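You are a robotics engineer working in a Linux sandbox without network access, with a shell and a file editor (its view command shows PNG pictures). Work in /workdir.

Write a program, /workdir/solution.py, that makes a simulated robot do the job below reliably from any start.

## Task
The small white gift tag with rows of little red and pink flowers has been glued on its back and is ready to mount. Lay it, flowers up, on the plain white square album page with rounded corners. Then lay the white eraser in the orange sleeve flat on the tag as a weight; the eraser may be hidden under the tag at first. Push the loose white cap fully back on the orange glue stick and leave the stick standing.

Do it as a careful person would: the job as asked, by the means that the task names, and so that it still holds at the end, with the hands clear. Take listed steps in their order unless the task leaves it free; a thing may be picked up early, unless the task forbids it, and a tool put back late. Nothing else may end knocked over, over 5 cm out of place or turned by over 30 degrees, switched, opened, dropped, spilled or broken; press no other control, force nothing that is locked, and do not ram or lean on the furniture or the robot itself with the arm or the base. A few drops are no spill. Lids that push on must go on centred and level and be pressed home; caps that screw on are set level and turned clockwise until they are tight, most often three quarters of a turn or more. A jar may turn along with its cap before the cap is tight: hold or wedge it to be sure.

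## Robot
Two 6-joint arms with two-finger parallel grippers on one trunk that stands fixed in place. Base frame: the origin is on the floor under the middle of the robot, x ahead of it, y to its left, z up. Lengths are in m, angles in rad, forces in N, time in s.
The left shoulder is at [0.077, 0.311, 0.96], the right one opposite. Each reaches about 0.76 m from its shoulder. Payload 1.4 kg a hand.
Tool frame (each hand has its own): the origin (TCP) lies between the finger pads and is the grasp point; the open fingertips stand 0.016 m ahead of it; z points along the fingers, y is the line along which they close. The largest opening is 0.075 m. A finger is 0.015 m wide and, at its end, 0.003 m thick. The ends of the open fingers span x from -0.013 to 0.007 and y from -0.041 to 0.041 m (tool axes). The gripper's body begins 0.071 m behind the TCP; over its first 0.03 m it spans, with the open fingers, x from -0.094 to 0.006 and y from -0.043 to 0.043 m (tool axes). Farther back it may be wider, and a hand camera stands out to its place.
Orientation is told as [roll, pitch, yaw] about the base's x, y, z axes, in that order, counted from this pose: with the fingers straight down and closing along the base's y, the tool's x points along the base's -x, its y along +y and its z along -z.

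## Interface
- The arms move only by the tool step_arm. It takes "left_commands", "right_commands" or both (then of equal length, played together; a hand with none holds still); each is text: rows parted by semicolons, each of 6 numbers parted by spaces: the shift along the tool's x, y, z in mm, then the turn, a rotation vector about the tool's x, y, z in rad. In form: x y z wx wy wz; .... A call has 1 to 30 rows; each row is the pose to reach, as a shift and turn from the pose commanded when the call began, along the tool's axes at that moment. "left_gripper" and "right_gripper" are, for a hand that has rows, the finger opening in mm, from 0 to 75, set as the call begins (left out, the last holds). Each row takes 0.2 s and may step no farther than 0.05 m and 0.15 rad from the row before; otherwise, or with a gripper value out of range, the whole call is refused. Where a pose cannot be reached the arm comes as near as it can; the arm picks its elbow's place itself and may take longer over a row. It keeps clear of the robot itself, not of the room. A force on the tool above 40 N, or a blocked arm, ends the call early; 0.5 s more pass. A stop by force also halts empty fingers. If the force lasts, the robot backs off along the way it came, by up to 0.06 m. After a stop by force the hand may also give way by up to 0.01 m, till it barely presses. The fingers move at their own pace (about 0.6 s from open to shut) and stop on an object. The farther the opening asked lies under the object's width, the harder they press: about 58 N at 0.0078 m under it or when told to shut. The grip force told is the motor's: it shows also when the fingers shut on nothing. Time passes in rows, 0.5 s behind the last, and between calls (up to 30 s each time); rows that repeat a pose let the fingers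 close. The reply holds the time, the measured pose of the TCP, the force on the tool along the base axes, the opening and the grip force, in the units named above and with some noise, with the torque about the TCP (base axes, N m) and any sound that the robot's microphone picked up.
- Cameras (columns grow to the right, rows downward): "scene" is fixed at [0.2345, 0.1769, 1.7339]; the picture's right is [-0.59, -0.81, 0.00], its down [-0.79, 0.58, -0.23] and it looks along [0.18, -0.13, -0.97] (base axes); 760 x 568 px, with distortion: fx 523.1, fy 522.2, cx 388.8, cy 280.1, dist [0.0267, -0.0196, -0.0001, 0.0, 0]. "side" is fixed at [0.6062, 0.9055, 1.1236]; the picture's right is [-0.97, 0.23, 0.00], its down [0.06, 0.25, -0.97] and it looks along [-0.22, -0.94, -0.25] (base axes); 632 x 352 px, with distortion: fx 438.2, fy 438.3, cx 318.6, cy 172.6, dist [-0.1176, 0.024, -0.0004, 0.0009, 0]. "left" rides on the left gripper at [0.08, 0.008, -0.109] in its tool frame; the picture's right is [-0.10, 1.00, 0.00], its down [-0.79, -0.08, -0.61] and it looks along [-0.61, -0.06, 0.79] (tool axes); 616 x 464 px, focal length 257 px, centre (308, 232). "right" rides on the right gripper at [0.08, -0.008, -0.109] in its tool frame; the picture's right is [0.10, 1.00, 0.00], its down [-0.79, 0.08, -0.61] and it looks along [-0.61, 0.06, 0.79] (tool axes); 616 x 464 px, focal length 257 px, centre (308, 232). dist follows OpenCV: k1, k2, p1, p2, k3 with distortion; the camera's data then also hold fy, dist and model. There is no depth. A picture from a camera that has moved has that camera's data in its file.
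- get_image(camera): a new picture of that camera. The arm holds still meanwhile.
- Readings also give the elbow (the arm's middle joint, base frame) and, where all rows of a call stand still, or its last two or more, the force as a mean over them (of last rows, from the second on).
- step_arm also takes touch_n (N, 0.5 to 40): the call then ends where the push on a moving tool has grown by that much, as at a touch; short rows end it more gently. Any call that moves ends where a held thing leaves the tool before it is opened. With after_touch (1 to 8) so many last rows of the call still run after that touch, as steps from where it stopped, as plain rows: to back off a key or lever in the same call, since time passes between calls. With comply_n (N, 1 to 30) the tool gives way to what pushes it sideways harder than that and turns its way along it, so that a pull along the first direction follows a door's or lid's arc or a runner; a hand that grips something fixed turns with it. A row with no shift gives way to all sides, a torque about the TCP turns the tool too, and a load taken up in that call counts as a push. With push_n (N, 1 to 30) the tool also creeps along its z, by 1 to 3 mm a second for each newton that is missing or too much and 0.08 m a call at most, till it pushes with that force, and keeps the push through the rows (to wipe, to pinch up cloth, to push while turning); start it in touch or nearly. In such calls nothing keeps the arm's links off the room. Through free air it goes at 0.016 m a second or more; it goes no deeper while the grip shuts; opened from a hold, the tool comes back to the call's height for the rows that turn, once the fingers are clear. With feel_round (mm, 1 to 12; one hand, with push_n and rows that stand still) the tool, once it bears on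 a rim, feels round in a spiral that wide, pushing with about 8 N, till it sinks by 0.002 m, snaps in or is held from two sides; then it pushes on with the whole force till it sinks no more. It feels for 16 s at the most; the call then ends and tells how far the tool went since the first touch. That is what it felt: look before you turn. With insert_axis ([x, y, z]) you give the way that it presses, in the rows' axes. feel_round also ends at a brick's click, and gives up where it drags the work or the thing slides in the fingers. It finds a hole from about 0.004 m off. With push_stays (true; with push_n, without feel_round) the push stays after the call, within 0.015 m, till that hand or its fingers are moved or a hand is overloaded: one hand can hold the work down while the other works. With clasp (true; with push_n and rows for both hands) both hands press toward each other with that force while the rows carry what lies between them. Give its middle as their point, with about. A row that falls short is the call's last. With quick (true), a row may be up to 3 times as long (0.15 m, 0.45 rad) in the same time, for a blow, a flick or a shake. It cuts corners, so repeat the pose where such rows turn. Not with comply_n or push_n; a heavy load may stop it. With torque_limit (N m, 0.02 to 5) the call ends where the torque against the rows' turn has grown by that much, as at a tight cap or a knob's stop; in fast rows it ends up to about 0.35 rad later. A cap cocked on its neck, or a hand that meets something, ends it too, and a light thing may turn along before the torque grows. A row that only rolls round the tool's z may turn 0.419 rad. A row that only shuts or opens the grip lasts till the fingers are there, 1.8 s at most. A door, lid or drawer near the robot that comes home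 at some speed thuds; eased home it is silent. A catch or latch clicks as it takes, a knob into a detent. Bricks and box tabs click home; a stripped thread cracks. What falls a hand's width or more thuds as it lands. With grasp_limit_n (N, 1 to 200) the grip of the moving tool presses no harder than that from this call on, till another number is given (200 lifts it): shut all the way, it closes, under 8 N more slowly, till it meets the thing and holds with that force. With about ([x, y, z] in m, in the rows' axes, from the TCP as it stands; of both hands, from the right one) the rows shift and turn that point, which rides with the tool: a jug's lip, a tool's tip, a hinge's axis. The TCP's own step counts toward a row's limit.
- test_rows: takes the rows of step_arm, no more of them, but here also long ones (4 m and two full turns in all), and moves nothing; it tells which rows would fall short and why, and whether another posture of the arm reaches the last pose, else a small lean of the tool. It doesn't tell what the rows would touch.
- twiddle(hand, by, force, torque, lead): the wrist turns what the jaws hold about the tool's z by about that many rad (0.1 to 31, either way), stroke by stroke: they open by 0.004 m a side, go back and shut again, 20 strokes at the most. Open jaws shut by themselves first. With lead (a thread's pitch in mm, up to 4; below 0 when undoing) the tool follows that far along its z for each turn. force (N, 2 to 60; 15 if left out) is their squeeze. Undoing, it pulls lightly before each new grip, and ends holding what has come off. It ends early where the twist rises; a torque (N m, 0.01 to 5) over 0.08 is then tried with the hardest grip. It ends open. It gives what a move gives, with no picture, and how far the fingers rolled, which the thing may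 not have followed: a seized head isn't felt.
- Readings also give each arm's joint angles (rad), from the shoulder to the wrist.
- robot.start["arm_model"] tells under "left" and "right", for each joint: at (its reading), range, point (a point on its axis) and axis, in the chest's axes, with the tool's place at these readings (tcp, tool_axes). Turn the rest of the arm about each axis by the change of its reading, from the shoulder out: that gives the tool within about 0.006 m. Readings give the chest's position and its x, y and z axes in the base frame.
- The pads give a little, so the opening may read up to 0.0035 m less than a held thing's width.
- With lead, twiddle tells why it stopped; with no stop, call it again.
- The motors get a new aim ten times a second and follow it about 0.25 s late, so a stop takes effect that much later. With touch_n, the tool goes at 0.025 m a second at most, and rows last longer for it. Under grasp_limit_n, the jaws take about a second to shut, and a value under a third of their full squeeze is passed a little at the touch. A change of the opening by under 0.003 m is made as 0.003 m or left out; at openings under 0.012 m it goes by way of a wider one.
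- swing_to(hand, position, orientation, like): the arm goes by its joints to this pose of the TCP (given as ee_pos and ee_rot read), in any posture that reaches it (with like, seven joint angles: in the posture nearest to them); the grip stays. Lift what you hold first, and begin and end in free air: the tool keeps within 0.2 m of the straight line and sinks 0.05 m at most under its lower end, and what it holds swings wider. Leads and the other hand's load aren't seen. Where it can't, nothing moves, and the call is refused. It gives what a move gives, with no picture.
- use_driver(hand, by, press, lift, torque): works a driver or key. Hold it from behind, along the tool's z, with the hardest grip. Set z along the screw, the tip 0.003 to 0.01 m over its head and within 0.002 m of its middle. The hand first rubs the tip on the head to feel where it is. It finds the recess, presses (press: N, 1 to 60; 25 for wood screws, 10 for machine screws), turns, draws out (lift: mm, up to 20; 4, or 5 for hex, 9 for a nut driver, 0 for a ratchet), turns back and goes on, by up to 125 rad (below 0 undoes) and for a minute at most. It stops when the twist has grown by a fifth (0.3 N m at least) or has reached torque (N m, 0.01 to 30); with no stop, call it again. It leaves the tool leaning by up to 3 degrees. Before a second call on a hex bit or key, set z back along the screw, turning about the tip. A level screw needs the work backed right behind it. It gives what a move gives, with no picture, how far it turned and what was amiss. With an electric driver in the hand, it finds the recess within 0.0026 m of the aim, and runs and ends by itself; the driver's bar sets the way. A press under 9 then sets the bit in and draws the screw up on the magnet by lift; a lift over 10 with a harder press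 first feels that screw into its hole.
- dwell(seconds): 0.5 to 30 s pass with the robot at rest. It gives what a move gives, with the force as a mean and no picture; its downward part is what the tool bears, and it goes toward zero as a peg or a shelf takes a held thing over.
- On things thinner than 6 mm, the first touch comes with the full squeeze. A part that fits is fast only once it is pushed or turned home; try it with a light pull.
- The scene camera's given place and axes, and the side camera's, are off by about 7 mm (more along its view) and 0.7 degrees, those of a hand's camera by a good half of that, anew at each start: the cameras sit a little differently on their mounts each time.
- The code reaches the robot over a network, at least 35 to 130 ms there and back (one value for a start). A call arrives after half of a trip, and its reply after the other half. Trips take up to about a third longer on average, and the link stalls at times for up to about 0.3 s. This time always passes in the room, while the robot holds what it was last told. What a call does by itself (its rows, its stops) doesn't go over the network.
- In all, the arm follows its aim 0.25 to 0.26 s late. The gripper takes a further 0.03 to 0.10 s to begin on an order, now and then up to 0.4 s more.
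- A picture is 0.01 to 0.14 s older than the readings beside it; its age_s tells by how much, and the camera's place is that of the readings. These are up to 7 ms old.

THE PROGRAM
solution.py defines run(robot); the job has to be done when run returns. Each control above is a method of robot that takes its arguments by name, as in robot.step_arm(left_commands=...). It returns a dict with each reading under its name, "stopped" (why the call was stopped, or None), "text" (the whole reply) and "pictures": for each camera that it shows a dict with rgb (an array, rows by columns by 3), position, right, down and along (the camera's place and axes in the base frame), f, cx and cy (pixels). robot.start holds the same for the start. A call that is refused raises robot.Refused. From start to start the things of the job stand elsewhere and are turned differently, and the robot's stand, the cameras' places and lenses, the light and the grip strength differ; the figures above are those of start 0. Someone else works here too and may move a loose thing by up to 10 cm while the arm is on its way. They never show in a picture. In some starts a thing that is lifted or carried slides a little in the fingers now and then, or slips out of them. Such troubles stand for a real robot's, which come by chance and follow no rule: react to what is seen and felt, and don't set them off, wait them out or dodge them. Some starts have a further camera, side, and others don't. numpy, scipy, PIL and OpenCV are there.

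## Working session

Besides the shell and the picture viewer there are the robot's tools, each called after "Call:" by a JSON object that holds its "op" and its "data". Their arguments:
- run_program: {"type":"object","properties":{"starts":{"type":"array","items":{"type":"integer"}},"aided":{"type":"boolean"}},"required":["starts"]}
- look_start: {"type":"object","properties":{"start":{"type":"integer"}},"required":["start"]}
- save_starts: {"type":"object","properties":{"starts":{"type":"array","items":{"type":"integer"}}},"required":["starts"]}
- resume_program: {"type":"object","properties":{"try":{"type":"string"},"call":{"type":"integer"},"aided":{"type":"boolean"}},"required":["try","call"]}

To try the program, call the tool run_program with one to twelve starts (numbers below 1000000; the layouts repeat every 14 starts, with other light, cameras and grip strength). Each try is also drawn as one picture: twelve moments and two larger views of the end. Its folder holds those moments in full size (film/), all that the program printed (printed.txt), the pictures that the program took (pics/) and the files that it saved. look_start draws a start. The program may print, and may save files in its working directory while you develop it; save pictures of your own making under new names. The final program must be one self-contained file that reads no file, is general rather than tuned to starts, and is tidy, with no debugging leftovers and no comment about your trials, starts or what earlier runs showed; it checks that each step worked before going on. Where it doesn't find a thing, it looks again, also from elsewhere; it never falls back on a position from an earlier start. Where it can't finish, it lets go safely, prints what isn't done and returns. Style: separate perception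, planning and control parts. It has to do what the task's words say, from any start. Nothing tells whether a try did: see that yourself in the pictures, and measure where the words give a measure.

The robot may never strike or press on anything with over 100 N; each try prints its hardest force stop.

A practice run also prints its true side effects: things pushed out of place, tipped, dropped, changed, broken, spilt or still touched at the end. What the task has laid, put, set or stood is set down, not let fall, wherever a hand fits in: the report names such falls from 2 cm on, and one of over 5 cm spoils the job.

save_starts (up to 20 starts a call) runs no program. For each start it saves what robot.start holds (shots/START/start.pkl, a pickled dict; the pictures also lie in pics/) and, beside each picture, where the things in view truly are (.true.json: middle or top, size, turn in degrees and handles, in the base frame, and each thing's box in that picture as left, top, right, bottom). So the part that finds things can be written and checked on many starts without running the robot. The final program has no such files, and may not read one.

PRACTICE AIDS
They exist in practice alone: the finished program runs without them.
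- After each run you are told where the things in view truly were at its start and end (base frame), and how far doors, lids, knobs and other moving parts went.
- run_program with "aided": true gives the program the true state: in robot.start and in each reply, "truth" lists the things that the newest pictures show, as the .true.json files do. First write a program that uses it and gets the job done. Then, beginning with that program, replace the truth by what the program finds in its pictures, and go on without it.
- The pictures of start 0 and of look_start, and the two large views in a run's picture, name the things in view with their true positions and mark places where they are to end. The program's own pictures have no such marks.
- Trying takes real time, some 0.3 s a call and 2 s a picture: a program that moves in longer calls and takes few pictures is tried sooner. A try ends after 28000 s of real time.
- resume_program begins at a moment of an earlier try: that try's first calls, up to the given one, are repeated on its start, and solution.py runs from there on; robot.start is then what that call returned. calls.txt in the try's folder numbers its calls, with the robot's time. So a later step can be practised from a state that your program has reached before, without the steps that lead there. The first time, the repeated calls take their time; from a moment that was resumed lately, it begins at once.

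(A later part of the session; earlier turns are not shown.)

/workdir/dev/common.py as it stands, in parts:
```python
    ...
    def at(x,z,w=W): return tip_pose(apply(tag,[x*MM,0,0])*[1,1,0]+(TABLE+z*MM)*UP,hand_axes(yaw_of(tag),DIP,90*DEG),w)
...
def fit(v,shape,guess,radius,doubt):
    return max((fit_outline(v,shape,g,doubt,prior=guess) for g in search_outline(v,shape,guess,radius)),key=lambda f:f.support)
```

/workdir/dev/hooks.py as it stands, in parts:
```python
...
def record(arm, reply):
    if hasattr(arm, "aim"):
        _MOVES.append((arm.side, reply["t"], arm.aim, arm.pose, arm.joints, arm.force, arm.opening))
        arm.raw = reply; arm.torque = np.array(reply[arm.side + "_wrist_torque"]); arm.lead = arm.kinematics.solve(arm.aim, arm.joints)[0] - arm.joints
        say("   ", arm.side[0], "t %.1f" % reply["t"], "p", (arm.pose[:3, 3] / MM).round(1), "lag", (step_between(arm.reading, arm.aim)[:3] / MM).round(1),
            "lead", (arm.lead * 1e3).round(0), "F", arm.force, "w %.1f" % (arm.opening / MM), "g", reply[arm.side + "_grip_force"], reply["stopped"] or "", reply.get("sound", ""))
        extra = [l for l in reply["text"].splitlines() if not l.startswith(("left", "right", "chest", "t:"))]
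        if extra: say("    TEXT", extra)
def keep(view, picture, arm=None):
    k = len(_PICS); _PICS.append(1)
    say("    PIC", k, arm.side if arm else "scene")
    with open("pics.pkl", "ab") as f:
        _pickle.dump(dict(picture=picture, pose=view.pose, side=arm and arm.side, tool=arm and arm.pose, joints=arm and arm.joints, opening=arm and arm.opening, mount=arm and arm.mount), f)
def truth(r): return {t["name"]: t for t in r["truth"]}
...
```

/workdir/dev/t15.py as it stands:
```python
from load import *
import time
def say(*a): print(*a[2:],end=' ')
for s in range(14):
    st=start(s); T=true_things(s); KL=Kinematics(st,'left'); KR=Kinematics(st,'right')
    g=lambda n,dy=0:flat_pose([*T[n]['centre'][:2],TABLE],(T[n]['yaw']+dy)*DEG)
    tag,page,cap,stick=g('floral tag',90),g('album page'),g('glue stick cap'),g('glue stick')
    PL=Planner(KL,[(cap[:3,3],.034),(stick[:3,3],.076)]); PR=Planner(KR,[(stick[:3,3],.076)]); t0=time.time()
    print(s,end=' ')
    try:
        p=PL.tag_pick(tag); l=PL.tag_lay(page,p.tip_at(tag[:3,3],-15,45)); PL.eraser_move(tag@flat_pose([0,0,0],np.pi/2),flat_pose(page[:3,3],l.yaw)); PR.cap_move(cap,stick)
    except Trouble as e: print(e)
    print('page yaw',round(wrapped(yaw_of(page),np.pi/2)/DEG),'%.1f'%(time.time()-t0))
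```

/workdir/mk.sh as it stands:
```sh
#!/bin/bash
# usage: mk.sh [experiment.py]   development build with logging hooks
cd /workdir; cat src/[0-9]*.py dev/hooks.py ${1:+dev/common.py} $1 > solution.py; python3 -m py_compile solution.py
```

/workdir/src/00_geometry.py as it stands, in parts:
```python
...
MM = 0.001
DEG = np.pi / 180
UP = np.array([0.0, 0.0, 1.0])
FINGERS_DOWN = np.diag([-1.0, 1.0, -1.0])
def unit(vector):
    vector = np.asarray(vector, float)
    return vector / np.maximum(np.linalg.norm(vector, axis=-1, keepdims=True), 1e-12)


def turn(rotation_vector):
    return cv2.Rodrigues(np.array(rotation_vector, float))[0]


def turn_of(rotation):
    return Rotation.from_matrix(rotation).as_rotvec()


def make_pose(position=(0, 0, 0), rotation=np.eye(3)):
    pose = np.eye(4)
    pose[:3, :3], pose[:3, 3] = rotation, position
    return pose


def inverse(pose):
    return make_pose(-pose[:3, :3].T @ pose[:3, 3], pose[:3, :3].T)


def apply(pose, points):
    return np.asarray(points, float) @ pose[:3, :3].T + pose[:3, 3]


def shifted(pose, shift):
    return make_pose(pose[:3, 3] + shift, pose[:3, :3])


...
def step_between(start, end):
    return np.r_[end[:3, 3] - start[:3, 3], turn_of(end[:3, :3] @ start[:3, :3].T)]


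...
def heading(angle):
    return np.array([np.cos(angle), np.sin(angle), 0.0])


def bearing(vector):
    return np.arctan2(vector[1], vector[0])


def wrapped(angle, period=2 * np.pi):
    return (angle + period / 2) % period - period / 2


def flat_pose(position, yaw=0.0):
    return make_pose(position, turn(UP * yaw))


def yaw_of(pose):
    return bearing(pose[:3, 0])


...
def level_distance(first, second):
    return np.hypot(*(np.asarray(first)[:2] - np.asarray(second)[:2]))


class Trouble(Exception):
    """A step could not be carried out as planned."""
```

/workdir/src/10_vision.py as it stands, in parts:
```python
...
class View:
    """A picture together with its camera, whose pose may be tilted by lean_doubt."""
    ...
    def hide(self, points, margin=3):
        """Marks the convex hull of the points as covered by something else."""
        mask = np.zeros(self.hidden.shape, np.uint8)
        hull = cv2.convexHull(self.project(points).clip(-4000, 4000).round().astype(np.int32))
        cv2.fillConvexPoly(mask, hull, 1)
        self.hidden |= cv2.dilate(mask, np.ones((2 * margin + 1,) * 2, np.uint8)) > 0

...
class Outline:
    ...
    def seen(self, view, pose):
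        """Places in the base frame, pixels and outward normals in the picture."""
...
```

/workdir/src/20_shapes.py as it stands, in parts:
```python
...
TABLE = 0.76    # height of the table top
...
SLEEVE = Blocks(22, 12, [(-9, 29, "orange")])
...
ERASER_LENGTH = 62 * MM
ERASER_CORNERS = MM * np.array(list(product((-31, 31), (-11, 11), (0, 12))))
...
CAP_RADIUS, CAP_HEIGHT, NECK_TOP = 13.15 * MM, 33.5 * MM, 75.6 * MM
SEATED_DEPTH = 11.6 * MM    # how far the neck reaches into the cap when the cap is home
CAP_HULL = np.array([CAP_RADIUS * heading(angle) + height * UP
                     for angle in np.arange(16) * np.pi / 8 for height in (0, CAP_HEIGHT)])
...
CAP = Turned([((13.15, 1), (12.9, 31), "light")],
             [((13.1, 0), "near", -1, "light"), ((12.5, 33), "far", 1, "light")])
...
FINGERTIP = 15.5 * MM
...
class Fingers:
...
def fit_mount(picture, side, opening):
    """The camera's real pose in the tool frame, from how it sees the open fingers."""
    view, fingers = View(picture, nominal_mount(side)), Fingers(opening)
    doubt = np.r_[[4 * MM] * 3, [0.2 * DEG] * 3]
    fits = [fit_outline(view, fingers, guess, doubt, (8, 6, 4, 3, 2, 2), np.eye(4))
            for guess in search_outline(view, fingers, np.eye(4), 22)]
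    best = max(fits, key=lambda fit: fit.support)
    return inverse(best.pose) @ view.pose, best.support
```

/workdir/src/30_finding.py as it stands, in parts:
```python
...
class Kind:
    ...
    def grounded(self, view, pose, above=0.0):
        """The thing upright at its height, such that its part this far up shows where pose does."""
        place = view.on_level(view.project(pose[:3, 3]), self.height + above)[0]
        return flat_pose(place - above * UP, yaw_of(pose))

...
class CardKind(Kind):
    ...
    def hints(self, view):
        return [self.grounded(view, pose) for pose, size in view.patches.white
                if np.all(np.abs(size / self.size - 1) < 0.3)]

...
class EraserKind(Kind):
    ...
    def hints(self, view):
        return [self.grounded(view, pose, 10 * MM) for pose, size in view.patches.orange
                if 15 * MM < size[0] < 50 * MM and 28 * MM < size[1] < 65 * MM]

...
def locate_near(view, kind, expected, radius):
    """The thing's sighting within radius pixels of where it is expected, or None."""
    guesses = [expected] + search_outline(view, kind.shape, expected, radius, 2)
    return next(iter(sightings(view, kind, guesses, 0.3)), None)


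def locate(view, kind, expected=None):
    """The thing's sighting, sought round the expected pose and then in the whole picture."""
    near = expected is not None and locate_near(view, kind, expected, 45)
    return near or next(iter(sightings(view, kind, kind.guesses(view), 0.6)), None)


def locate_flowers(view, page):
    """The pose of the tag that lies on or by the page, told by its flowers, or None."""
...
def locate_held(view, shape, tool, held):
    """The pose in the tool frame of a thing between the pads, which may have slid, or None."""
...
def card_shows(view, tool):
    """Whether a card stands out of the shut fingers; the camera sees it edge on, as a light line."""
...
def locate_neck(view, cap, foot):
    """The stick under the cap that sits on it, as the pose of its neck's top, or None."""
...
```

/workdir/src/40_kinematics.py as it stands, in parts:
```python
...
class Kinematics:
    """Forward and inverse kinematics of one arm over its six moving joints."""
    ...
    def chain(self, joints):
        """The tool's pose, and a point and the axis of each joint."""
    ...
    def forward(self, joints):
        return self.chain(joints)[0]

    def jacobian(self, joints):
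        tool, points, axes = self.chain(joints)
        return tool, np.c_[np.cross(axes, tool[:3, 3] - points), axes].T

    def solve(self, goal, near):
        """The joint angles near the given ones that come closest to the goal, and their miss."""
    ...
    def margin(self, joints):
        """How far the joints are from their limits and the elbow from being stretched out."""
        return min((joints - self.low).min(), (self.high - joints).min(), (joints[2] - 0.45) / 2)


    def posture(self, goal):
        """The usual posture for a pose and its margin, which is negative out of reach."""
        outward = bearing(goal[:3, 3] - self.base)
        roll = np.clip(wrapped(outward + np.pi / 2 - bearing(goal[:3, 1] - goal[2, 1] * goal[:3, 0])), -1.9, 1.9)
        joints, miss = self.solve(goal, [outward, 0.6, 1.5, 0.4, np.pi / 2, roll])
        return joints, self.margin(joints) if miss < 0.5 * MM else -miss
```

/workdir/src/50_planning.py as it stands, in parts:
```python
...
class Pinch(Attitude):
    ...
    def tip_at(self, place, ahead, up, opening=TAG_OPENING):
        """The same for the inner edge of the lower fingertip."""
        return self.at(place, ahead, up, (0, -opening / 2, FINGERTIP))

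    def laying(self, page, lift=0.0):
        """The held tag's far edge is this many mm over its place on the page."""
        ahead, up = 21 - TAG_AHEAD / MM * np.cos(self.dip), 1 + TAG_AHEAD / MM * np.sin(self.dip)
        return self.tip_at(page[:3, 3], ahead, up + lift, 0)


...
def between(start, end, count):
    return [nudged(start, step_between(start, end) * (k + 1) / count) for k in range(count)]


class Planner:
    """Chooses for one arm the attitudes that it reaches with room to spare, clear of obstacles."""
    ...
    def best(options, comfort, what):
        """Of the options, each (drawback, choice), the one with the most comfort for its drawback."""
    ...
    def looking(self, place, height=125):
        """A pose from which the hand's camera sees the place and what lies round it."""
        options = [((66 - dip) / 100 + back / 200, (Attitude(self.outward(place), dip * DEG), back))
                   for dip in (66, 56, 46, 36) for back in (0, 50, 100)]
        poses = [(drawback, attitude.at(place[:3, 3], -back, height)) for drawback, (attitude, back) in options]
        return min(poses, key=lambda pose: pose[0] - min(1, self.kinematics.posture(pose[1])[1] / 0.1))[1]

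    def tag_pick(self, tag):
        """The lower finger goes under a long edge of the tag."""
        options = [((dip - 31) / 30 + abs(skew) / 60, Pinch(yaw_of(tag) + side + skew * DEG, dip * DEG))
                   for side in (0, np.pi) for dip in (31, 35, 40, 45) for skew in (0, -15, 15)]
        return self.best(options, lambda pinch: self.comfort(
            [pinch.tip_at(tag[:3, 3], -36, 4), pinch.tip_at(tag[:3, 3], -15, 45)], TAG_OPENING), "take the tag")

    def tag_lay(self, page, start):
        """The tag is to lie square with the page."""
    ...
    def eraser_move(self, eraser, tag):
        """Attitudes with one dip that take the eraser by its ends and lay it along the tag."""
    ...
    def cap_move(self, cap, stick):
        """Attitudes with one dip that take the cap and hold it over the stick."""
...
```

```bash
cd /workdir; python3 - <<'E'
s=open('src/40_kinematics.py').read()
a=s.index('        outward = bearing(goal')
s=s[:a]+'''        seed = np.array([bearing(goal[:3, 3] - self.base), 0.6, 1.5, 0.4, np.pi / 2, 0.0])
        seed[5] = np.clip(turn_of(self.forward(seed)[:3, :3].T @ goal[:3, :3])[2], -1.9, 1.9)
        joints, miss = self.solve(goal, seed)
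        return joints, self.margin(joints) if miss < 0.5 * MM else -miss
'''
s=s.replace('''    def jacobian(self, joints):
        tool, points, axes = self.chain(joints)
        return tool, np.c_[np.cross(axes, tool[:3, 3] - points), axes].T
''','''    def jacobian(self, joints, point=(0, 0, 0)):
        tool, points, axes = self.chain(joints)
        return tool, np.c_[np.cross(axes, apply(tool, point) - points), axes].T
''')
open('src/40_kinematics.py','w').write(s)
E
cat > src/60_control.py <<'E'

# ======================================================================================
# Control
# ======================================================================================

JOINT_STIFFNESS = np.array([80.0, 80.0, 80.0, 10.0, 10.0, 10.0])    # N m per rad


class Arm:
    """One arm with its gripper and camera. It leads each joint by that joint's friction."""

    def __init__(self, robot, side):
        self.robot, self.side = robot, side
        self.kinematics = Kinematics(robot.start, side)
        self.lean, self.rise, self.lean_doubt = np.eye(3), 0.0, 4 * DEG
        self.read(robot.start)
        self.aim, self.parked = self.reading, False
        self.mount = fit_mount(robot.start["pictures"][side], side, self.opening)

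    def read(self, reply):
        def reading(name):
            return np.array(reply[f"{self.side}_{name}"], float)

        rotation = Rotation.from_euler("xyz", reading("ee_rot")).as_matrix() @ FINGERS_DOWN
        self.reading = make_pose(reading("ee_pos"), rotation)
        near = reading("joint angles")[self.kinematics.moving]
        self.joints = self.kinematics.solve(self.reading, near)[0]
        self.opening, self.force = float(reading("width")), reading("force")
        self.heard, self.parked = str(reply.get("heard", "")), False
        record(self, reply)  # DEV
        if reply["stopped"]:
            self.aim = self.reading
            raise Trouble(f"the {self.side} arm was stopped ({reply['stopped']})")

    @property
    def pose(self):
        """The tool's pose: its reading, corrected by what the camera has shown."""
        return make_pose(self.reading[:3, 3] + self.rise * UP, self.lean @ self.reading[:3, :3])

    def as_read(self, pose):
        return make_pose(pose[:3, 3] - self.rise * UP, self.lean.T @ pose[:3, :3])

    def level_by(self, seen, height, tilt_too):
        """Corrects the readings by a thing known to stand upright at this height; gives its pose."""
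        relative = inverse(self.pose) @ seen
        if tilt_too:
            self.lean, self.lean_doubt = turn(np.cross(seen[:3, 2], UP)) @ self.lean, 1.5 * DEG
        self.rise += height - (self.pose @ relative)[2, 3]
        return self.pose @ relative

    def look(self):
        picture = self.robot.get_image(camera=self.side)["pictures"][self.side]
        view = View(picture, self.pose @ self.mount, self.lean_doubt)
        keep(view, picture, self)  # DEV
        for hull in Fingers(self.opening).hulls:
            view.hide(apply(self.pose, hull), 2)
        return view

    def friction(self):
        """How far each joint trails its aim; the shoulder's share grows with its load."""
        wrist = self.kinematics.chain(self.joints)[1][3]
        reach = level_distance(wrist, self.kinematics.base)
        return np.array([2.5, 4 + 27 * reach, 6.0, 4.0, 4.5, 4.5]) * 1e-3

    def play(self, poses, opening=None, **options):
        """Commands these poses, one to a row."""
        path, last = [], self.aim
        for pose in poses:
            step = step_between(last, pose)
            parts = int(max(np.linalg.norm(step[:3]) / 0.045, np.linalg.norm(step[3:]) / 0.14)) + 1
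            path += between(last, pose, parts)
            last = pose
        if opening is not None:
            options[f"{self.side}_gripper"] = float(np.clip(opening / MM, 0, 75))
        for first in range(0, len(path), 30):
            rows = [step_between(np.eye(4), inverse(self.aim) @ pose) for pose in path[first:first + 30]]
            text = "; ".join("%.3f %.3f %.3f %.6f %.6f %.6f" % (*row[:3] / MM, *row[3:]) for row in rows)
            reply = self.robot.step_arm(**{f"{self.side}_commands": text}, **options)
            self.aim = path[first + len(rows) - 1]
            self.read(reply)

    def follow(self, poses, hold=0, **options):
        """Leads the tool through these poses."""
        friction, joints, aims = self.friction(), self.joints, []
        lead = np.zeros(6)
        for pose in poses:
            following = self.kinematics.solve(self.as_read(pose), joints)[0]
            lead = np.clip(lead + (following - joints) / 0.002 * friction, -friction, friction)
            joints = following
            aims.append(self.kinematics.forward(joints + lead))
        self.play(aims + aims[-1:] * hold, **options)

    def move(self, *goals, pace=0.012, **options):
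        """Goes straight from goal to goal, by pace metres a row."""
        path = [self.pose]
        for goal in goals:
            step = step_between(path[-1], goal)
            rows = int(max(np.linalg.norm(step[:3]) / pace, np.linalg.norm(step[3:]) / 0.08)) + 1
            path += between(path[-1], goal, rows)
        self.follow(path[1:], **options)

    def settle(self, goal, tolerance, point=(0, 0, 0), tries=6):
        """Corrects until the tool's point lies within the tolerance (level, upward) of the goal."""
        for _ in range(tries):
            miss = apply(goal, point) - apply(self.pose, point)
            if np.hypot(*miss[:2]) <= tolerance[0] and abs(miss[2]) <= tolerance[1]:
                return
            self.move(goal, pace=0.005)
        if np.linalg.norm(apply(goal, point) - apply(self.pose, point)) > 6 * MM:
            raise Trouble(f"the {self.side} hand does not get to its place")

    def press(self, pose, point, force):
        """Pushes straight down through the tool's point by leading the soft joints beyond the pose."""
        joints = self.kinematics.solve(self.as_read(pose), self.joints)[0]
        torques = self.kinematics.jacobian(joints, point)[1][:3].T @ (-force * UP)
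        goal = joints + torques / JOINT_STIFFNESS + self.friction() * [0, 0.8, 0.4, 0, 0, 0]
        start = self.kinematics.solve(self.aim, self.joints)[0]
        self.play([self.kinematics.forward(start + (goal - start) * share)
                   for share in (0.25, 0.5, 0.75, 1, 1)])

    def grip(self, opening, rows=2, **options):
        self.play([self.aim] * rows, opening, **options)

    def swing(self, pose):
        """Goes through free air by the joints; afterwards the commanded pose is known exactly."""
        joints = self.kinematics.posture(self.as_read(pose))[0]
        goal = self.kinematics.forward(joints)
        like = np.zeros(len(self.kinematics.moving))
        like[self.kinematics.moving] = joints
        angles = Rotation.from_matrix(goal[:3, :3] @ FINGERS_DOWN).as_euler("xyz")
        reply = self.robot.swing_to(hand=self.side, position=goal[:3, 3].tolist(),
                                    orientation=angles.tolist(), like=like.tolist())
        self.aim = goal
        self.read(reply)

    def climb(self):
        """Rises to the safe height, drawing back where the arm's reach asks for it."""
        if self.pose[2, 3] < SAFE_HEIGHT - 0.02:
            self.move(self.aloft(self.pose))

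    def aloft(self, pose):
        raised = shifted(pose, max(0, SAFE_HEIGHT - pose[2, 3]) * UP)
        inward = unit((self.kinematics.base - pose[:3, 3]) * [1, 1, 0])
        options = [shifted(raised, back * inward) for back in (0, 0.02, 0.04, 0.07)]
        return next((option for option in options if self.kinematics.posture(option)[1] > 0), raised)

    def travel(self, pose):
        """Goes to a pose by way of the safe height."""
        self.climb()
        self.swing(self.aloft(pose))
        self.move(pose, hold=1)

    def park(self):
        """Takes the hand out of the other arm's and the scene camera's way."""
        if not self.parked:
            self.climb()
            self.swing(make_pose([0.27, 0.47 if self.side == "left" else -0.47, 1.0], FINGERS_DOWN))
            self.parked = True
E
python3 - <<'E'
s=open('/workdir/src/20_shapes.py').read()
s=s.replace('''    best = max(fits, key=lambda fit: fit.support)
    return inverse(best.pose) @ view.pose, best.support''','''    return inverse(max(fits, key=lambda fit: fit.support).pose) @ view.pose''')
open('/workdir/src/20_shapes.py','w').write(s)
E
cat > src/70_job.py <<'E'

# ======================================================================================
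# The job
# ======================================================================================

class Job:
    """The steps of the job. Each one looks, acts and checks, and raises Trouble to be tried again."""

    def __init__(self, robot):
        self.robot = robot
        self.left, self.right = Arm(robot, "left"), Arm(robot, "right")
        self.places = {}         # where each kind of thing was seen last
        self.laid_tag = None     # the tag's pose on the page, in the page's frame
        self.tag_held = False
        self.held = {}           # for an arm that holds the eraser or the cap, its pose in the tool frame

    # ---- Looking --------------------------------------------------------------------

    def overview(self):
        picture = self.robot.get_image(camera="scene")["pictures"]["scene"]
        keep(View(picture), picture)  # DEV
        return View(picture)

    def survey(self, *kinds):
        """Notes where the scene camera shows these things."""
        view = self.overview()
        for kind in kinds:
            sighting = locate(view, kind)
            if sighting:
                self.places[kind] = kind.grounded(view, sighting.pose)
        return view

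    def likely_places(self, arm, kind):
        """Places to look for a thing, from the likeliest to a sweep over the arm's side."""
        if kind in self.places:
            yield self.places.pop(kind)
        if not (self.tag_held or arm in self.held):
            arm.park()
        view = self.survey(kind)
        if kind in self.places:
            yield self.places.pop(kind)
        yield from sorted(kind.hints(view), key=lambda hint: level_distance(hint[:3, 3], arm.kinematics.base))[:3]
        for reach, angle in product((0.40, 0.54), (0, 25, -20, 45)):
            toward_middle = heading(-np.sign(arm.kinematics.base[1]) * angle * DEG)
            yield flat_pose(arm.kinematics.base * [1, 1, 0] + reach * toward_middle + kind.height * UP)

    def note(self, arm, kind, sighting):
        self.places[kind] = arm.level_by(sighting.pose, kind.height, kind.levels)
        return self.places[kind]

    def seek(self, arm, kind):
        """Finds a thing with the hand's camera from above and gives its pose."""
        for place in self.likely_places(arm, kind):
            for _ in range(2):
                arm.travel(self.planner(arm).looking(place))
                sighting = locate(arm.look(), kind, place)
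                if not sighting:
                    break
                aimed_at, place = place, self.note(arm, kind, sighting)
                if level_distance(aimed_at[:3, 3], place[:3, 3]) < 0.06:
                    return place
        raise Trouble(f"the {kind.name} is not to be seen")

    def track(self, arm, kind, view=None, leeway=0.015):
        """Measures a thing anew from close by and makes sure that it has stayed in place."""
        expected, view = self.places[kind], view or arm.look()
        sighting = locate_near(view, kind, expected, 25) or locate(view, kind)
        if not sighting:
            del self.places[kind]
            raise Trouble(f"the {kind.name} is no longer in its place")
        pose = self.note(arm, kind, sighting)
        say("  track", kind.name, step_between(expected, pose) * np.repeat([1e3, 57.3], 3))  # DEV
        if level_distance(pose[:3, 3], expected[:3, 3]) > leeway:
            raise Trouble(f"the {kind.name} has moved")
        return pose

    def planner(self, arm):
        standing = [(STICK_KIND, NECK_TOP)] + [(CAP_KIND, CAP_HEIGHT)] * (arm is self.left)
        return Planner(arm.kinematics, [(self.places[kind][:3, 3], height)
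                                        for kind, height in standing if kind in self.places])

    # ---- The tag --------------------------------------------------------------------

    def mount_tag(self):
        self.right.park()
        if not self.tag_held:
            self.survey(TAG_KIND, PAGE_KIND, STICK_KIND, CAP_KIND)
            self.take_tag()
        self.lay_tag()
        self.inspect_tag()

    def take_tag(self):
        """Slips one finger under the edge that overhangs the eraser, lifts it and pinches."""
        arm = self.left
        tag = self.seek(arm, TAG_KIND)
        self.places[ERASER_KIND] = flat_pose([*tag[:2, 3], TABLE], yaw_of(tag) + np.pi / 2)
        pinch = self.planner(arm).tag_pick(tag)
        arm.grip(TAG_OPENING, 1)
        arm.travel(pinch.tip_at(tag[:3, 3], -42, 30))
        tag = self.track(arm, TAG_KIND, leeway=0.025)
        pinch = self.planner(arm).tag_pick(tag)
        arm.settle(pinch.tip_at(tag[:3, 3], -36, 4.5), (1.5 * MM, 1.2 * MM))
        tag = self.track(arm, TAG_KIND)
        arm.settle(pinch.tip_at(tag[:3, 3], -34, 4.5), (1.5 * MM, 1.0 * MM))
        arm.move(pinch.tip_at(tag[:3, 3], -15, 4.5), pace=0.004)
        arm.move(pinch.tip_at(tag[:3, 3], -15, 10), pace=0.003)
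        arm.move(shifted(arm.pose, 8 * MM * UP), pace=0.003, hold=2, opening=0, grasp_limit_n=10)
        arm.move(shifted(arm.pose, 25 * MM * UP), pace=0.006, hold=1)
        self.tag_held = card_shows(arm.look(), arm.pose)
        if not self.tag_held:
            raise Trouble("the tag is not between the fingers")
        del self.places[TAG_KIND]

    def lay_tag(self):
        """Sets the tag's far edge on the page, opens, and draws the lower finger out from under it."""
        arm = self.left
        self.survey(PAGE_KIND)
        page = self.places.get(PAGE_KIND)
        page = self.seek(arm, PAGE_KIND) if page is None else page
        pinch = self.planner(arm).tag_lay(page, arm.pose)
        arm.move(shifted(pinch.laying(page, 25), -0.02 * pinch.ahead), hold=1)
        page = self.track(arm, PAGE_KIND, leeway=0.04)
        pinch = self.planner(arm).tag_lay(page, arm.pose)
        arm.move(pinch.laying(page, 9), pace=0.006, hold=1)
        page = self.track(arm, PAGE_KIND)
        arm.settle(pinch.laying(page), (1.5 * MM, 1.5 * MM), (0, 0, FINGERTIP))
        self.tag_held = False
        arm.grip(8 * MM, 3)
        tip = (apply(arm.pose, [0, 0, FINGERTIP]) - page[:3, 3]) @ pinch.ahead / MM
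        arm.move(pinch.tip_at(page[:3, 3], tip - 2, 11), pinch.tip_at(page[:3, 3], tip - 24, 11),
                 pace=0.003, opening=TAG_OPENING)
        arm.move(pinch.tip_at(page[:3, 3], tip - 32, 40))

    def inspect_tag(self):
        """Makes sure that the tag lies flowers up on the page."""
        arm = self.left
        arm.grip(75 * MM, 1)
        page = self.seek(arm, PAGE_KIND)
        tag = locate_flowers(arm.look(), page)
        if tag is None or level_distance(tag[:3, 3], page[:3, 3]) > 0.018:
            raise Trouble("the tag does not lie on the page")
        self.laid_tag = inverse(page) @ tag
        res("tag on page", self.laid_tag[:2, 3] / MM, round(wrapped(yaw_of(self.laid_tag), np.pi / 2) / DEG))  # DEV

    # ---- The eraser -----------------------------------------------------------------

    def weigh_tag(self):
        if self.left not in self.held:
            self.take_eraser()
        self.lay_eraser()
        self.inspect_eraser()

    def take_eraser(self):
        arm = self.left
        arm.grip(75 * MM, 1)
        eraser = self.seek(arm, ERASER_KIND)
        taking, self.laying = self.planner(arm).eraser_move(eraser, self.places[PAGE_KIND] @ self.laid_tag)
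        arm.move(taking.at(eraser[:3, 3], 0, 50), hold=1)
        eraser = self.track(arm, ERASER_KIND)
        taking, self.laying = self.planner(arm).eraser_move(eraser, self.places[PAGE_KIND] @ self.laid_tag)
        tip = (0, 0, FINGERTIP)
        arm.settle(taking.at(eraser[:3, 3], 0, 17, tip), (2 * MM, 3 * MM), tip)
        eraser = self.track(arm, ERASER_KIND)
        arm.settle(taking.at(eraser[:3, 3], 2, 5, tip), (1.5 * MM, 1.2 * MM), tip)
        expected = inverse(arm.pose) @ eraser
        expected[1, 3] = 0
        arm.grip(0, 5, grasp_limit_n=15)
        if abs(arm.opening - ERASER_LENGTH) > 6 * MM:
            arm.grip(75 * MM)
            raise Trouble("the eraser is not between the fingers")
        self.held[arm] = expected
        arm.move(shifted(arm.pose, 20 * MM * UP), pace=0.006, hold=1)
        self.check_held(arm, SLEEVE, arm.look())

    def check_held(self, arm, shape, view):
        """Measures how the thing sits in the hand by now."""
        if arm.opening < 8 * MM:
            del self.held[arm]
            raise Trouble("the thing has slipped out of the fingers")
        held = locate_held(view, shape, arm.pose, self.held[arm])
        if held is not None:
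            self.held[arm] = held

    def lay_eraser(self):
        arm = self.left

        def over(page, up):
            held = self.held[arm]
            eraser = make_pose(apply(page, self.laid_tag[:3, 3]) + up * MM * UP, self.laying.rotation @ held[:3, :3])
            return flat_pose(eraser[:3, 3], yaw_of(eraser)) @ inverse(held)

        def look_again(leeway):
            view = arm.look()
            self.check_held(arm, SLEEVE, view)
            view.hide(apply(arm.pose @ self.held[arm], ERASER_CORNERS))
            return self.track(arm, PAGE_KIND, view, leeway)

        if PAGE_KIND not in self.places:
            self.seek(arm, PAGE_KIND)
        arm.move(over(self.places[PAGE_KIND], 25), hold=1)
        arm.move(over(look_again(0.025), 10), pace=0.005, hold=1)
        page = look_again(0.015)
        arm.settle(over(page, 2), (2 * MM, 1.2 * MM), self.held[arm][:3, 3])
        self.places[WEIGHT_KIND] = arm.pose @ self.held.pop(arm)
        arm.grip(75 * MM, 3)
        arm.move(shifted(arm.pose, 50 * MM * UP), pace=0.008, hold=1)

    def inspect_eraser(self):
        """Makes sure that the eraser lies flat in the middle of the tag, and the tag on the page."""
        view = self.left.look()
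        weight = locate(view, WEIGHT_KIND, self.places[WEIGHT_KIND])
        tag = self.places[PAGE_KIND] @ self.laid_tag
        res("eraser", weight and (weight.position - tag[:3, 3]) / MM)  # DEV
        if not weight or level_distance(weight.position, tag[:3, 3]) > 0.012:
            raise Trouble("the eraser does not lie on the tag")

    # ---- The cap --------------------------------------------------------------------

    def cap_stick(self):
        self.left.park()
        if self.right not in self.held:
            self.take_cap()
        self.start_cap()
        self.press_cap()
        self.inspect_stick()

    def take_cap(self):
        arm = self.right
        arm.grip(CAP_OPENING, 1)
        self.survey(STICK_KIND, CAP_KIND)
        stick = self.seek(arm, STICK_KIND)
        cap = self.seek(arm, CAP_KIND)
        taking, self.capping = self.planner(arm).cap_move(cap, stick)
        arm.move(taking.at(cap[:3, 3], 0, 110), taking.at(cap[:3, 3], 0, 60), hold=1)
        cap = self.track(arm, CAP_KIND)
        arm.settle(taking.at(cap[:3, 3], -1.5, 28), (1.2 * MM, 2 * MM))
        cap = self.track(arm, CAP_KIND, leeway=0.004)
        arm.grip(0, 6, grasp_limit_n=30)
        if abs(arm.opening - 2 * CAP_RADIUS) > 5 * MM:
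            arm.grip(CAP_OPENING)
            raise Trouble("the cap is not between the fingers")
        self.held[arm] = inverse(arm.pose) @ flat_pose(cap[:3, 3], taking.yaw)
        self.held[arm][1, 3] = 0
        self.check_held(arm, CAP, arm.look())
        del self.places[CAP_KIND]

    def cap_over(self, neck, ahead, up, tilt=0):
        """The tool pose with the cap's mouth this many mm from the neck's top, its near edge dipped."""
        mouth = neck + MM * (ahead * self.capping.ahead + up * UP)
        rotation = turn(UP * self.capping.yaw) @ turn([0, -tilt * DEG, 0])
        return make_pose(mouth, rotation) @ inverse(self.held[self.right])

    def look_past_cap(self):
        arm, view = self.right, self.right.look()
        self.check_held(arm, CAP, view)
        view.hide(apply(arm.pose @ self.held[arm], CAP_HULL), 2)
        return view

    def start_cap(self):
        """The cap fits too closely to be aimed on straight: its near edge is hooked over the
        neck first, which centres the stick, and then it is turned level."""
        arm = self.right

        def neck(kind=None, leeway=0.0):
            if kind:
                self.track(arm, kind, self.look_past_cap(), leeway)
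            return apply(self.places[STICK_KIND], NECK_TOP * UP)

        def mouth():
            return self.held[arm][:3, 3]

        if STICK_KIND not in self.places:
            self.seek(arm, STICK_KIND)
        top = self.cap_over(neck(), 0, 32)
        arm.move(shifted(arm.pose, max(0, top[2, 3] - arm.pose[2, 3] - 0.01) * UP), top, hold=1)
        arm.move(self.cap_over(neck(STICK_KIND, 0.02), -3.5, 11, 15), pace=0.005, hold=1)
        arm.settle(self.cap_over(neck(STICK_KIND, 0.01), -3.5, 5, 15), (1 * MM, 1.2 * MM), mouth())
        rim = neck(STICK_KIND, 0.006)
        arm.settle(self.cap_over(rim, -3.5, 4.5, 15), (1 * MM, 1.2 * MM), mouth())
        arm.move(self.cap_over(rim, -2, -0.5, 15), pace=0.002)
        arm.move(self.cap_over(rim, 1, -3, 15), pace=0.002)
        for tilt in (10, 5, 0):
            sunk = (apply(arm.pose, mouth()) - rim)[2] / MM
            arm.move(self.cap_over(rim, 0, max(sunk - 3, -8), tilt), pace=0.002)

    def cap_depth(self):
        """How far the neck reaches into the held cap; notes where the stick's foot stands."""
        arm = self.right
        cap = arm.pose @ self.held[arm]
        neck = locate_neck(arm.look(), cap, self.places[STICK_KIND][:3, 3])
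        if neck is None:
            raise Trouble("the stick is not to be seen under the cap")
        self.places[STICK_KIND] = flat_pose(apply(neck, -NECK_TOP * UP))
        depth = (neck[:3, 3] - cap[:3, 3]) @ neck[:3, 2]
        res("  depth %.1f" % (depth / MM), "tilt", turn(-self.capping.yaw * UP) @ neck[:3, 2] / DEG * [1, 1, 0], arm.heard, true_cap(self.robot))  # DEV
        return depth

    def press_cap(self):
        """Pushes harder step by step, always from right above the stick's foot, till the cap snaps home."""
        arm, mouth = self.right, self.held[self.right][:3, 3]

        def push(force):
            above_foot = np.r_[self.places[STICK_KIND][:2, 3], apply(arm.pose, mouth)[2]]
            arm.press(self.cap_over(above_foot, 0, 0), mouth, force)

        depth, snapped = self.cap_depth(), False
        for force in (2.5, 4, 6, 9, 12, 15, 18):
            if force > 4 and depth < 4 * MM:
                push(0)
                raise Trouble("the cap has not gone over the neck")
            push(force)
            snapped = "snap" in arm.heard
            depth = self.cap_depth()
            if snapped:
                break
        push(force / 2)
        self.cap_depth()
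        push(0.5)
        if not snapped and depth < SEATED_DEPTH - 1 * MM:
            raise Trouble("the cap does not go home")
        self.places[CAPPED_KIND] = self.places.pop(STICK_KIND)
        del self.held[arm]
        arm.grip(CAP_OPENING, 4)
        arm.move(shifted(arm.pose, 50 * MM * UP), pace=0.008, hold=1)

    def inspect_stick(self):
        self.track(self.right, CAPPED_KIND)


def attempt(job, step, arm, tries=5):
    """Runs a step until it has worked. Gives None, or else what stood in its way."""
    for _ in range(tries):
        try:
            return step()
        except (Trouble, job.robot.Refused) as trouble:
            reason = str(trouble)
            res("TROUBLE", reason)  # DEV
        try:
            arm.move(shifted(arm.pose, 0.02 * UP), pace=0.005)
        except (Trouble, job.robot.Refused):
            pass
    return reason


def run(robot):
    job = Job(robot)
    steps = [("the tag is not laid on the page", job.mount_tag, job.left),
             ("the eraser is not laid on the tag", job.weigh_tag, job.left),
             ("the cap is not on the glue stick", job.cap_stick, job.right)]
    for undone, step, arm in steps:
        reason = attempt(job, step, arm)
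        if reason:
            print(f"Not done: {undone}, because {reason}.")
        arm.park()
    job.overview()  # DEV
E
cat >> dev/hooks.py <<'E'
def res(*a):
    say('RES',*a)
    with open('res.txt','a') as f: print(*a,file=f)
def true_cap(robot):
    if "truth" not in robot.start: return ""
    t=truth(robot.get_image(camera='right')); c=t.get('glue stick cap'); st=t.get('glue stick'); return c and (c['centre'][2],c['tilt']),st and st['tilt']
E
sed -i 's/reply.get("sound", "")/reply.get("heard", "")/' dev/hooks.py; ./mk.sh; python3 dev/t15.py | tail -2
```

```text
12 page yaw 30 1.3
13 page yaw 21 0.1
```

Call:
{"op": "run_program", "data": {"starts": [0,6], "aided": true}}

```text
start 0: the program crashed; ended at 83 s after 67 calls; force stops 0; side effects: tag floral on the floor; tag floral was dropped, not set down; picture: runs/026_start0/film.png
truly, at the start (base frame, m): floral tag middle [0.549, 0.26, 0.772], turned -90.0 degrees; album page middle [0.501, -0.004, 0.76], turned -84.0 degrees; eraser middle [0.55, 0.26, 0.766], turned -90.0 degrees; glue stick middle [0.564, -0.086, 0.803], turned 30.0 degrees; glue stick cap middle [0.49, -0.15, 0.777], turned -90.0 degrees; glue core middle [0.564, -0.086, 0.823], slid to -0.0 (shut 0.0, open 0.012); glue stick knob middle [0.564, -0.086, 0.764], turned to -0.0 degrees (shut 0.0, open 720.0)
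truly, at the end (base frame, m): floral tag middle [0.279, 0.284, 0.0], turned 13.0 degrees; album page middle [0.501, -0.004, 0.76], turned -84.0 degrees; eraser middle [0.55, 0.26, 0.766], turned -90.0 degrees; glue stick middle [0.564, -0.086, 0.803], turned 30.0 degrees; plain gift tag middle [0.733, 0.465, 0.76], turned 121.0 degrees; sewing clip middle [0.817, 0.152, 0.765], turned 4.0 degrees; clip jaw middle [0.819, 0.152, 0.768], turned to 2.0 degrees (shut 0.0, open 32.0); tag end middle [0.756, 0.479, 0.76], turned to 0.0 degrees (shut 0.0, open 80.0); tin lid middle [0.851, 0.342, 0.774], turned to -0.0 degrees (shut 0.0, open 115.0); eyelet tin middle [0.851, 0.342, 0.767], turned -127.0 degrees; glue core middle [0.564, -0.086, 0.823], slid to -0.0 (shut 0.0, open 0.012); glue bottle middle [0.851, 0.114, 0.782], turned 146.0 degrees; booklet middle [0.864, 0.143, 0.763], turned -78.0 degrees; booklet cover middle [0.864, 0.142, 0.764], turned to -0.0 degrees (shut 0.0, open 178.0); tag end middle [0.88, 0.191, 0.766], turned to -0.0 degrees (shut 0.0, open 80.0); glue stick knob middle [0.564, -0.086, 0.764], turned to -0.0 degrees (shut 0.0, open 720.0)
truly, parts that move: glue core slides from 0 (shut) to 12 (open) mm: -0 at the start, -0 to -0 on the way, -0 at the end; glue stick knob turns from 0 (shut) to 720 (open) degrees: -0 at the start, -0 to -0 on the way, -0 at the end; clip jaw turns from 0 (shut) to 32 (open) degrees: 2 at the start, 2 to 2 on the way, 2 at the end; tag end turns from 0 (shut) to 80 (open) degrees: 0 at the start, 0 to 0 on the way, 0 at the end; tin lid turns from 0 (shut) to 115 (open) degrees: -0 at the start, -0 to -0 on the way, -0 at the end; booklet cover turns from 0 (shut) to 178 (open) degrees: -0 at the start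, -0 to -0 on the way, -0 at the end; tag end turns from 0 (shut) to 80 (open) degrees: -0 at the start, -0 to -0 on the way, -0 at the end
Not done: the tag is not laid on the page, because the album page is no longer in its place.
Traceback (most recent call last):
  File "solution.py", line 1410, in run
    reason = attempt(job, step, arm)
  File "solution.py", line 1393, in attempt
    return step()
  File "solution.py", line 1208, in weigh_tag
    self.take_eraser()
    ~~~~~~~~~~~~~~~~^^
  File "solution.py", line 1216, in take_eraser
    taking, self.laying = self.planner(arm).eraser_move(eraser, self.places[PAGE_KIND] @ self.laid_tag)
                                                                ~~~~~~~~~~~^^^^^^^^^^^
KeyError: <<run_path>.CardKind object at 0x7f3209091090>

start 6: the program crashed; ended at 95 s after 74 calls; force stops 0; side effects: tag floral on the floor; tag floral was dropped, not set down; picture: runs/026_start6/film.png
truly, at the start (base frame, m): floral tag middle [0.499, 0.26, 0.772], turned -90.0 degrees; album page middle [0.531, -0.038, 0.76], turned 34.0 degrees; eraser middle [0.5, 0.26, 0.766], turned -90.0 degrees; glue stick middle [0.603, -0.134, 0.803], turned 88.0 degrees; glue stick cap middle [0.44, -0.15, 0.777], turned -90.0 degrees; glue core middle [0.603, -0.134, 0.823], slid to -0.0 (shut 0.0, open 0.012); glue stick knob middle [0.603, -0.134, 0.764], turned to -0.0 degrees (shut 0.0, open 720.0)
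truly, at the end (base frame, m): floral tag middle [0.264, 0.578, 0.0], turned 3.0 degrees; album page middle [0.531, -0.038, 0.76], turned 34.0 degrees; eraser middle [0.5, 0.26, 0.766], turned -89.0 degrees; glue stick middle [0.603, -0.134, 0.803], turned 88.0 degrees; plain gift tag middle [0.683, 0.465, 0.76], turned 121.0 degrees; sewing clip middle [0.767, 0.152, 0.765], turned 4.0 degrees; clip jaw middle [0.769, 0.152, 0.768], turned to 2.0 degrees (shut 0.0, open 32.0); tag end middle [0.706, 0.479, 0.76], turned to 0.0 degrees (shut 0.0, open 80.0); tin lid middle [0.801, 0.342, 0.774], turned to -0.0 degrees (shut 0.0, open 115.0); eyelet tin middle [0.801, 0.342, 0.767], turned -127.0 degrees; glue bottle middle [0.801, 0.114, 0.782], turned 146.0 degrees; booklet middle [0.814, 0.143, 0.763], turned -78.0 degrees; booklet cover middle [0.814, 0.142, 0.764], turned to -0.0 degrees (shut 0.0, open 178.0); tag end middle [0.83, 0.191, 0.766], turned to -0.0 degrees (shut 0.0, open 80.0); floral-backed gift tag middle [0.83, 0.166, 0.765], turned -177.0 degrees; tag end middle [0.726, 0.541, 0.76], turned to 0.0 degrees (shut 0.0, open 80.0)
truly, parts that move: glue core slides from 0 (shut) to 12 (open) mm: -0 at the start, -0 to -0 on the way, -0 at the end; glue stick knob turns from 0 (shut) to 720 (open) degrees: -0 at the start, -0 to -0 on the way, -0 at the end; clip jaw turns from 0 (shut) to 32 (open) degrees: 2 at the start, 2 to 2 on the way, 2 at the end; tag end turns from 0 (shut) to 80 (open) degrees: 0 at the start, 0 to 0 on the way, 0 at the end; tin lid turns from 0 (shut) to 115 (open) degrees: -0 at the start, -0 to -0 on the way, -0 at the end; booklet cover turns from 0 (shut) to 178 (open) degrees: -0 at the start, -0 to -0 on the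 way, -0 at the end; tag end turns from 0 (shut) to 80 (open) degrees: -0 at the start, -0 to -0 on the way, -0 at the end; tag end turns from 0 (shut) to 80 (open) degrees: 0 at the start, 0 to 0 on the way, 0 at the end
Not done: the tag is not laid on the page, because the album page is no longer in its place.
Traceback (most recent call last):
  File "solution.py", line 1410, in run
    reason = attempt(job, step, arm)
  File "solution.py", line 1393, in attempt
    return step()
  File "solution.py", line 1208, in weigh_tag
    self.take_eraser()
    ~~~~~~~~~~~~~~~~^^
  File "solution.py", line 1216, in take_eraser
    taking, self.laying = self.planner(arm).eraser_move(eraser, self.places[PAGE_KIND] @ self.laid_tag)
                                                                ~~~~~~~~~~~^^^^^^^^^^^
KeyError: <<run_path>.CardKind object at 0x7f164e18d090>
```

```bash
cd /workdir; tail -n 40 runs/026*/res.txt
```

```text
==> runs/026_start0/res.txt <==
TROUBLE the album page is no longer in its place
TROUBLE the album page is no longer in its place
TROUBLE the album page is no longer in its place
TROUBLE the album page is no longer in its place
TROUBLE the album page is no longer in its place

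==> runs/026_start6/res.txt <==
TROUBLE the album page is no longer in its place
TROUBLE the album page is no longer in its place
TROUBLE the album page is no longer in its place
TROUBLE the album page is no longer in its place
TROUBLE the album page is no longer in its place
```

```bash
cd /workdir && ls && ls src dev runs | head -120 && wc -l src/* && cat mk.sh
```

```text
__pycache__
crops.py
dev
mk.sh
mont.py
pics
plot.py
runs
shots
solution.py
src
start0
summ.py
v
dev:
bundle.py
capcommon.py
common.py
e1.py
e10.py
e11.py
e12.py
e13.py
e14.py
e15.py
e16.py
e17.py
e18.py
e2.py
e3.py
e4.py
e5.py
e6.py
e7.py
e8.py
e9.py
fing.pkl
fingfit.py
hooks.py
kin.py
lib.py
load.py
show.py
t1.py
t10.py
t11.py
t12.py
t13.py
t14.py
t15.py
t2.py
t3.py
t4.py
t5.py
t6.py
t7.py
t8.py
t9.py

runs:
002_start0
003_start2
004_start2
005_start1
005_start2
005_start3
005_start4
007_start2
008_start2
008_start5
009_start2
010_start2
011_start3
011_start5
012_start3
013_start0
014_start1
015_start1
015_start10
015_start13
015_start3
015_start7
016_start0
017_start0
018_start1
018_start10
018_start3
019_start1
019_start3
020_start1
020_start3
021_start0
022_start1
022_start3
023_start3
024_start3
025_start1
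025_start3
026_start0
026_start6

src:
00_geometry.py
10_vision.py
20_shapes.py
30_finding.py
40_kinematics.py
50_planning.py
60_control.py
70_job.py
  100 src/00_geometry.py
  227 src/10_vision.py
  141 src/20_shapes.py
  230 src/30_finding.py
   63 src/40_kinematics.py
  140 src/50_planning.py
  158 src/60_control.py
  355 src/70_job.py
 1414 total
#!/bin/bash
# usage: mk.sh [experiment.py]   development build with logging hooks
cd /workdir; cat src/[0-9]*.py dev/hooks.py ${1:+dev/common.py} $1 > solution.py; python3 -m py_compile solution.py
```

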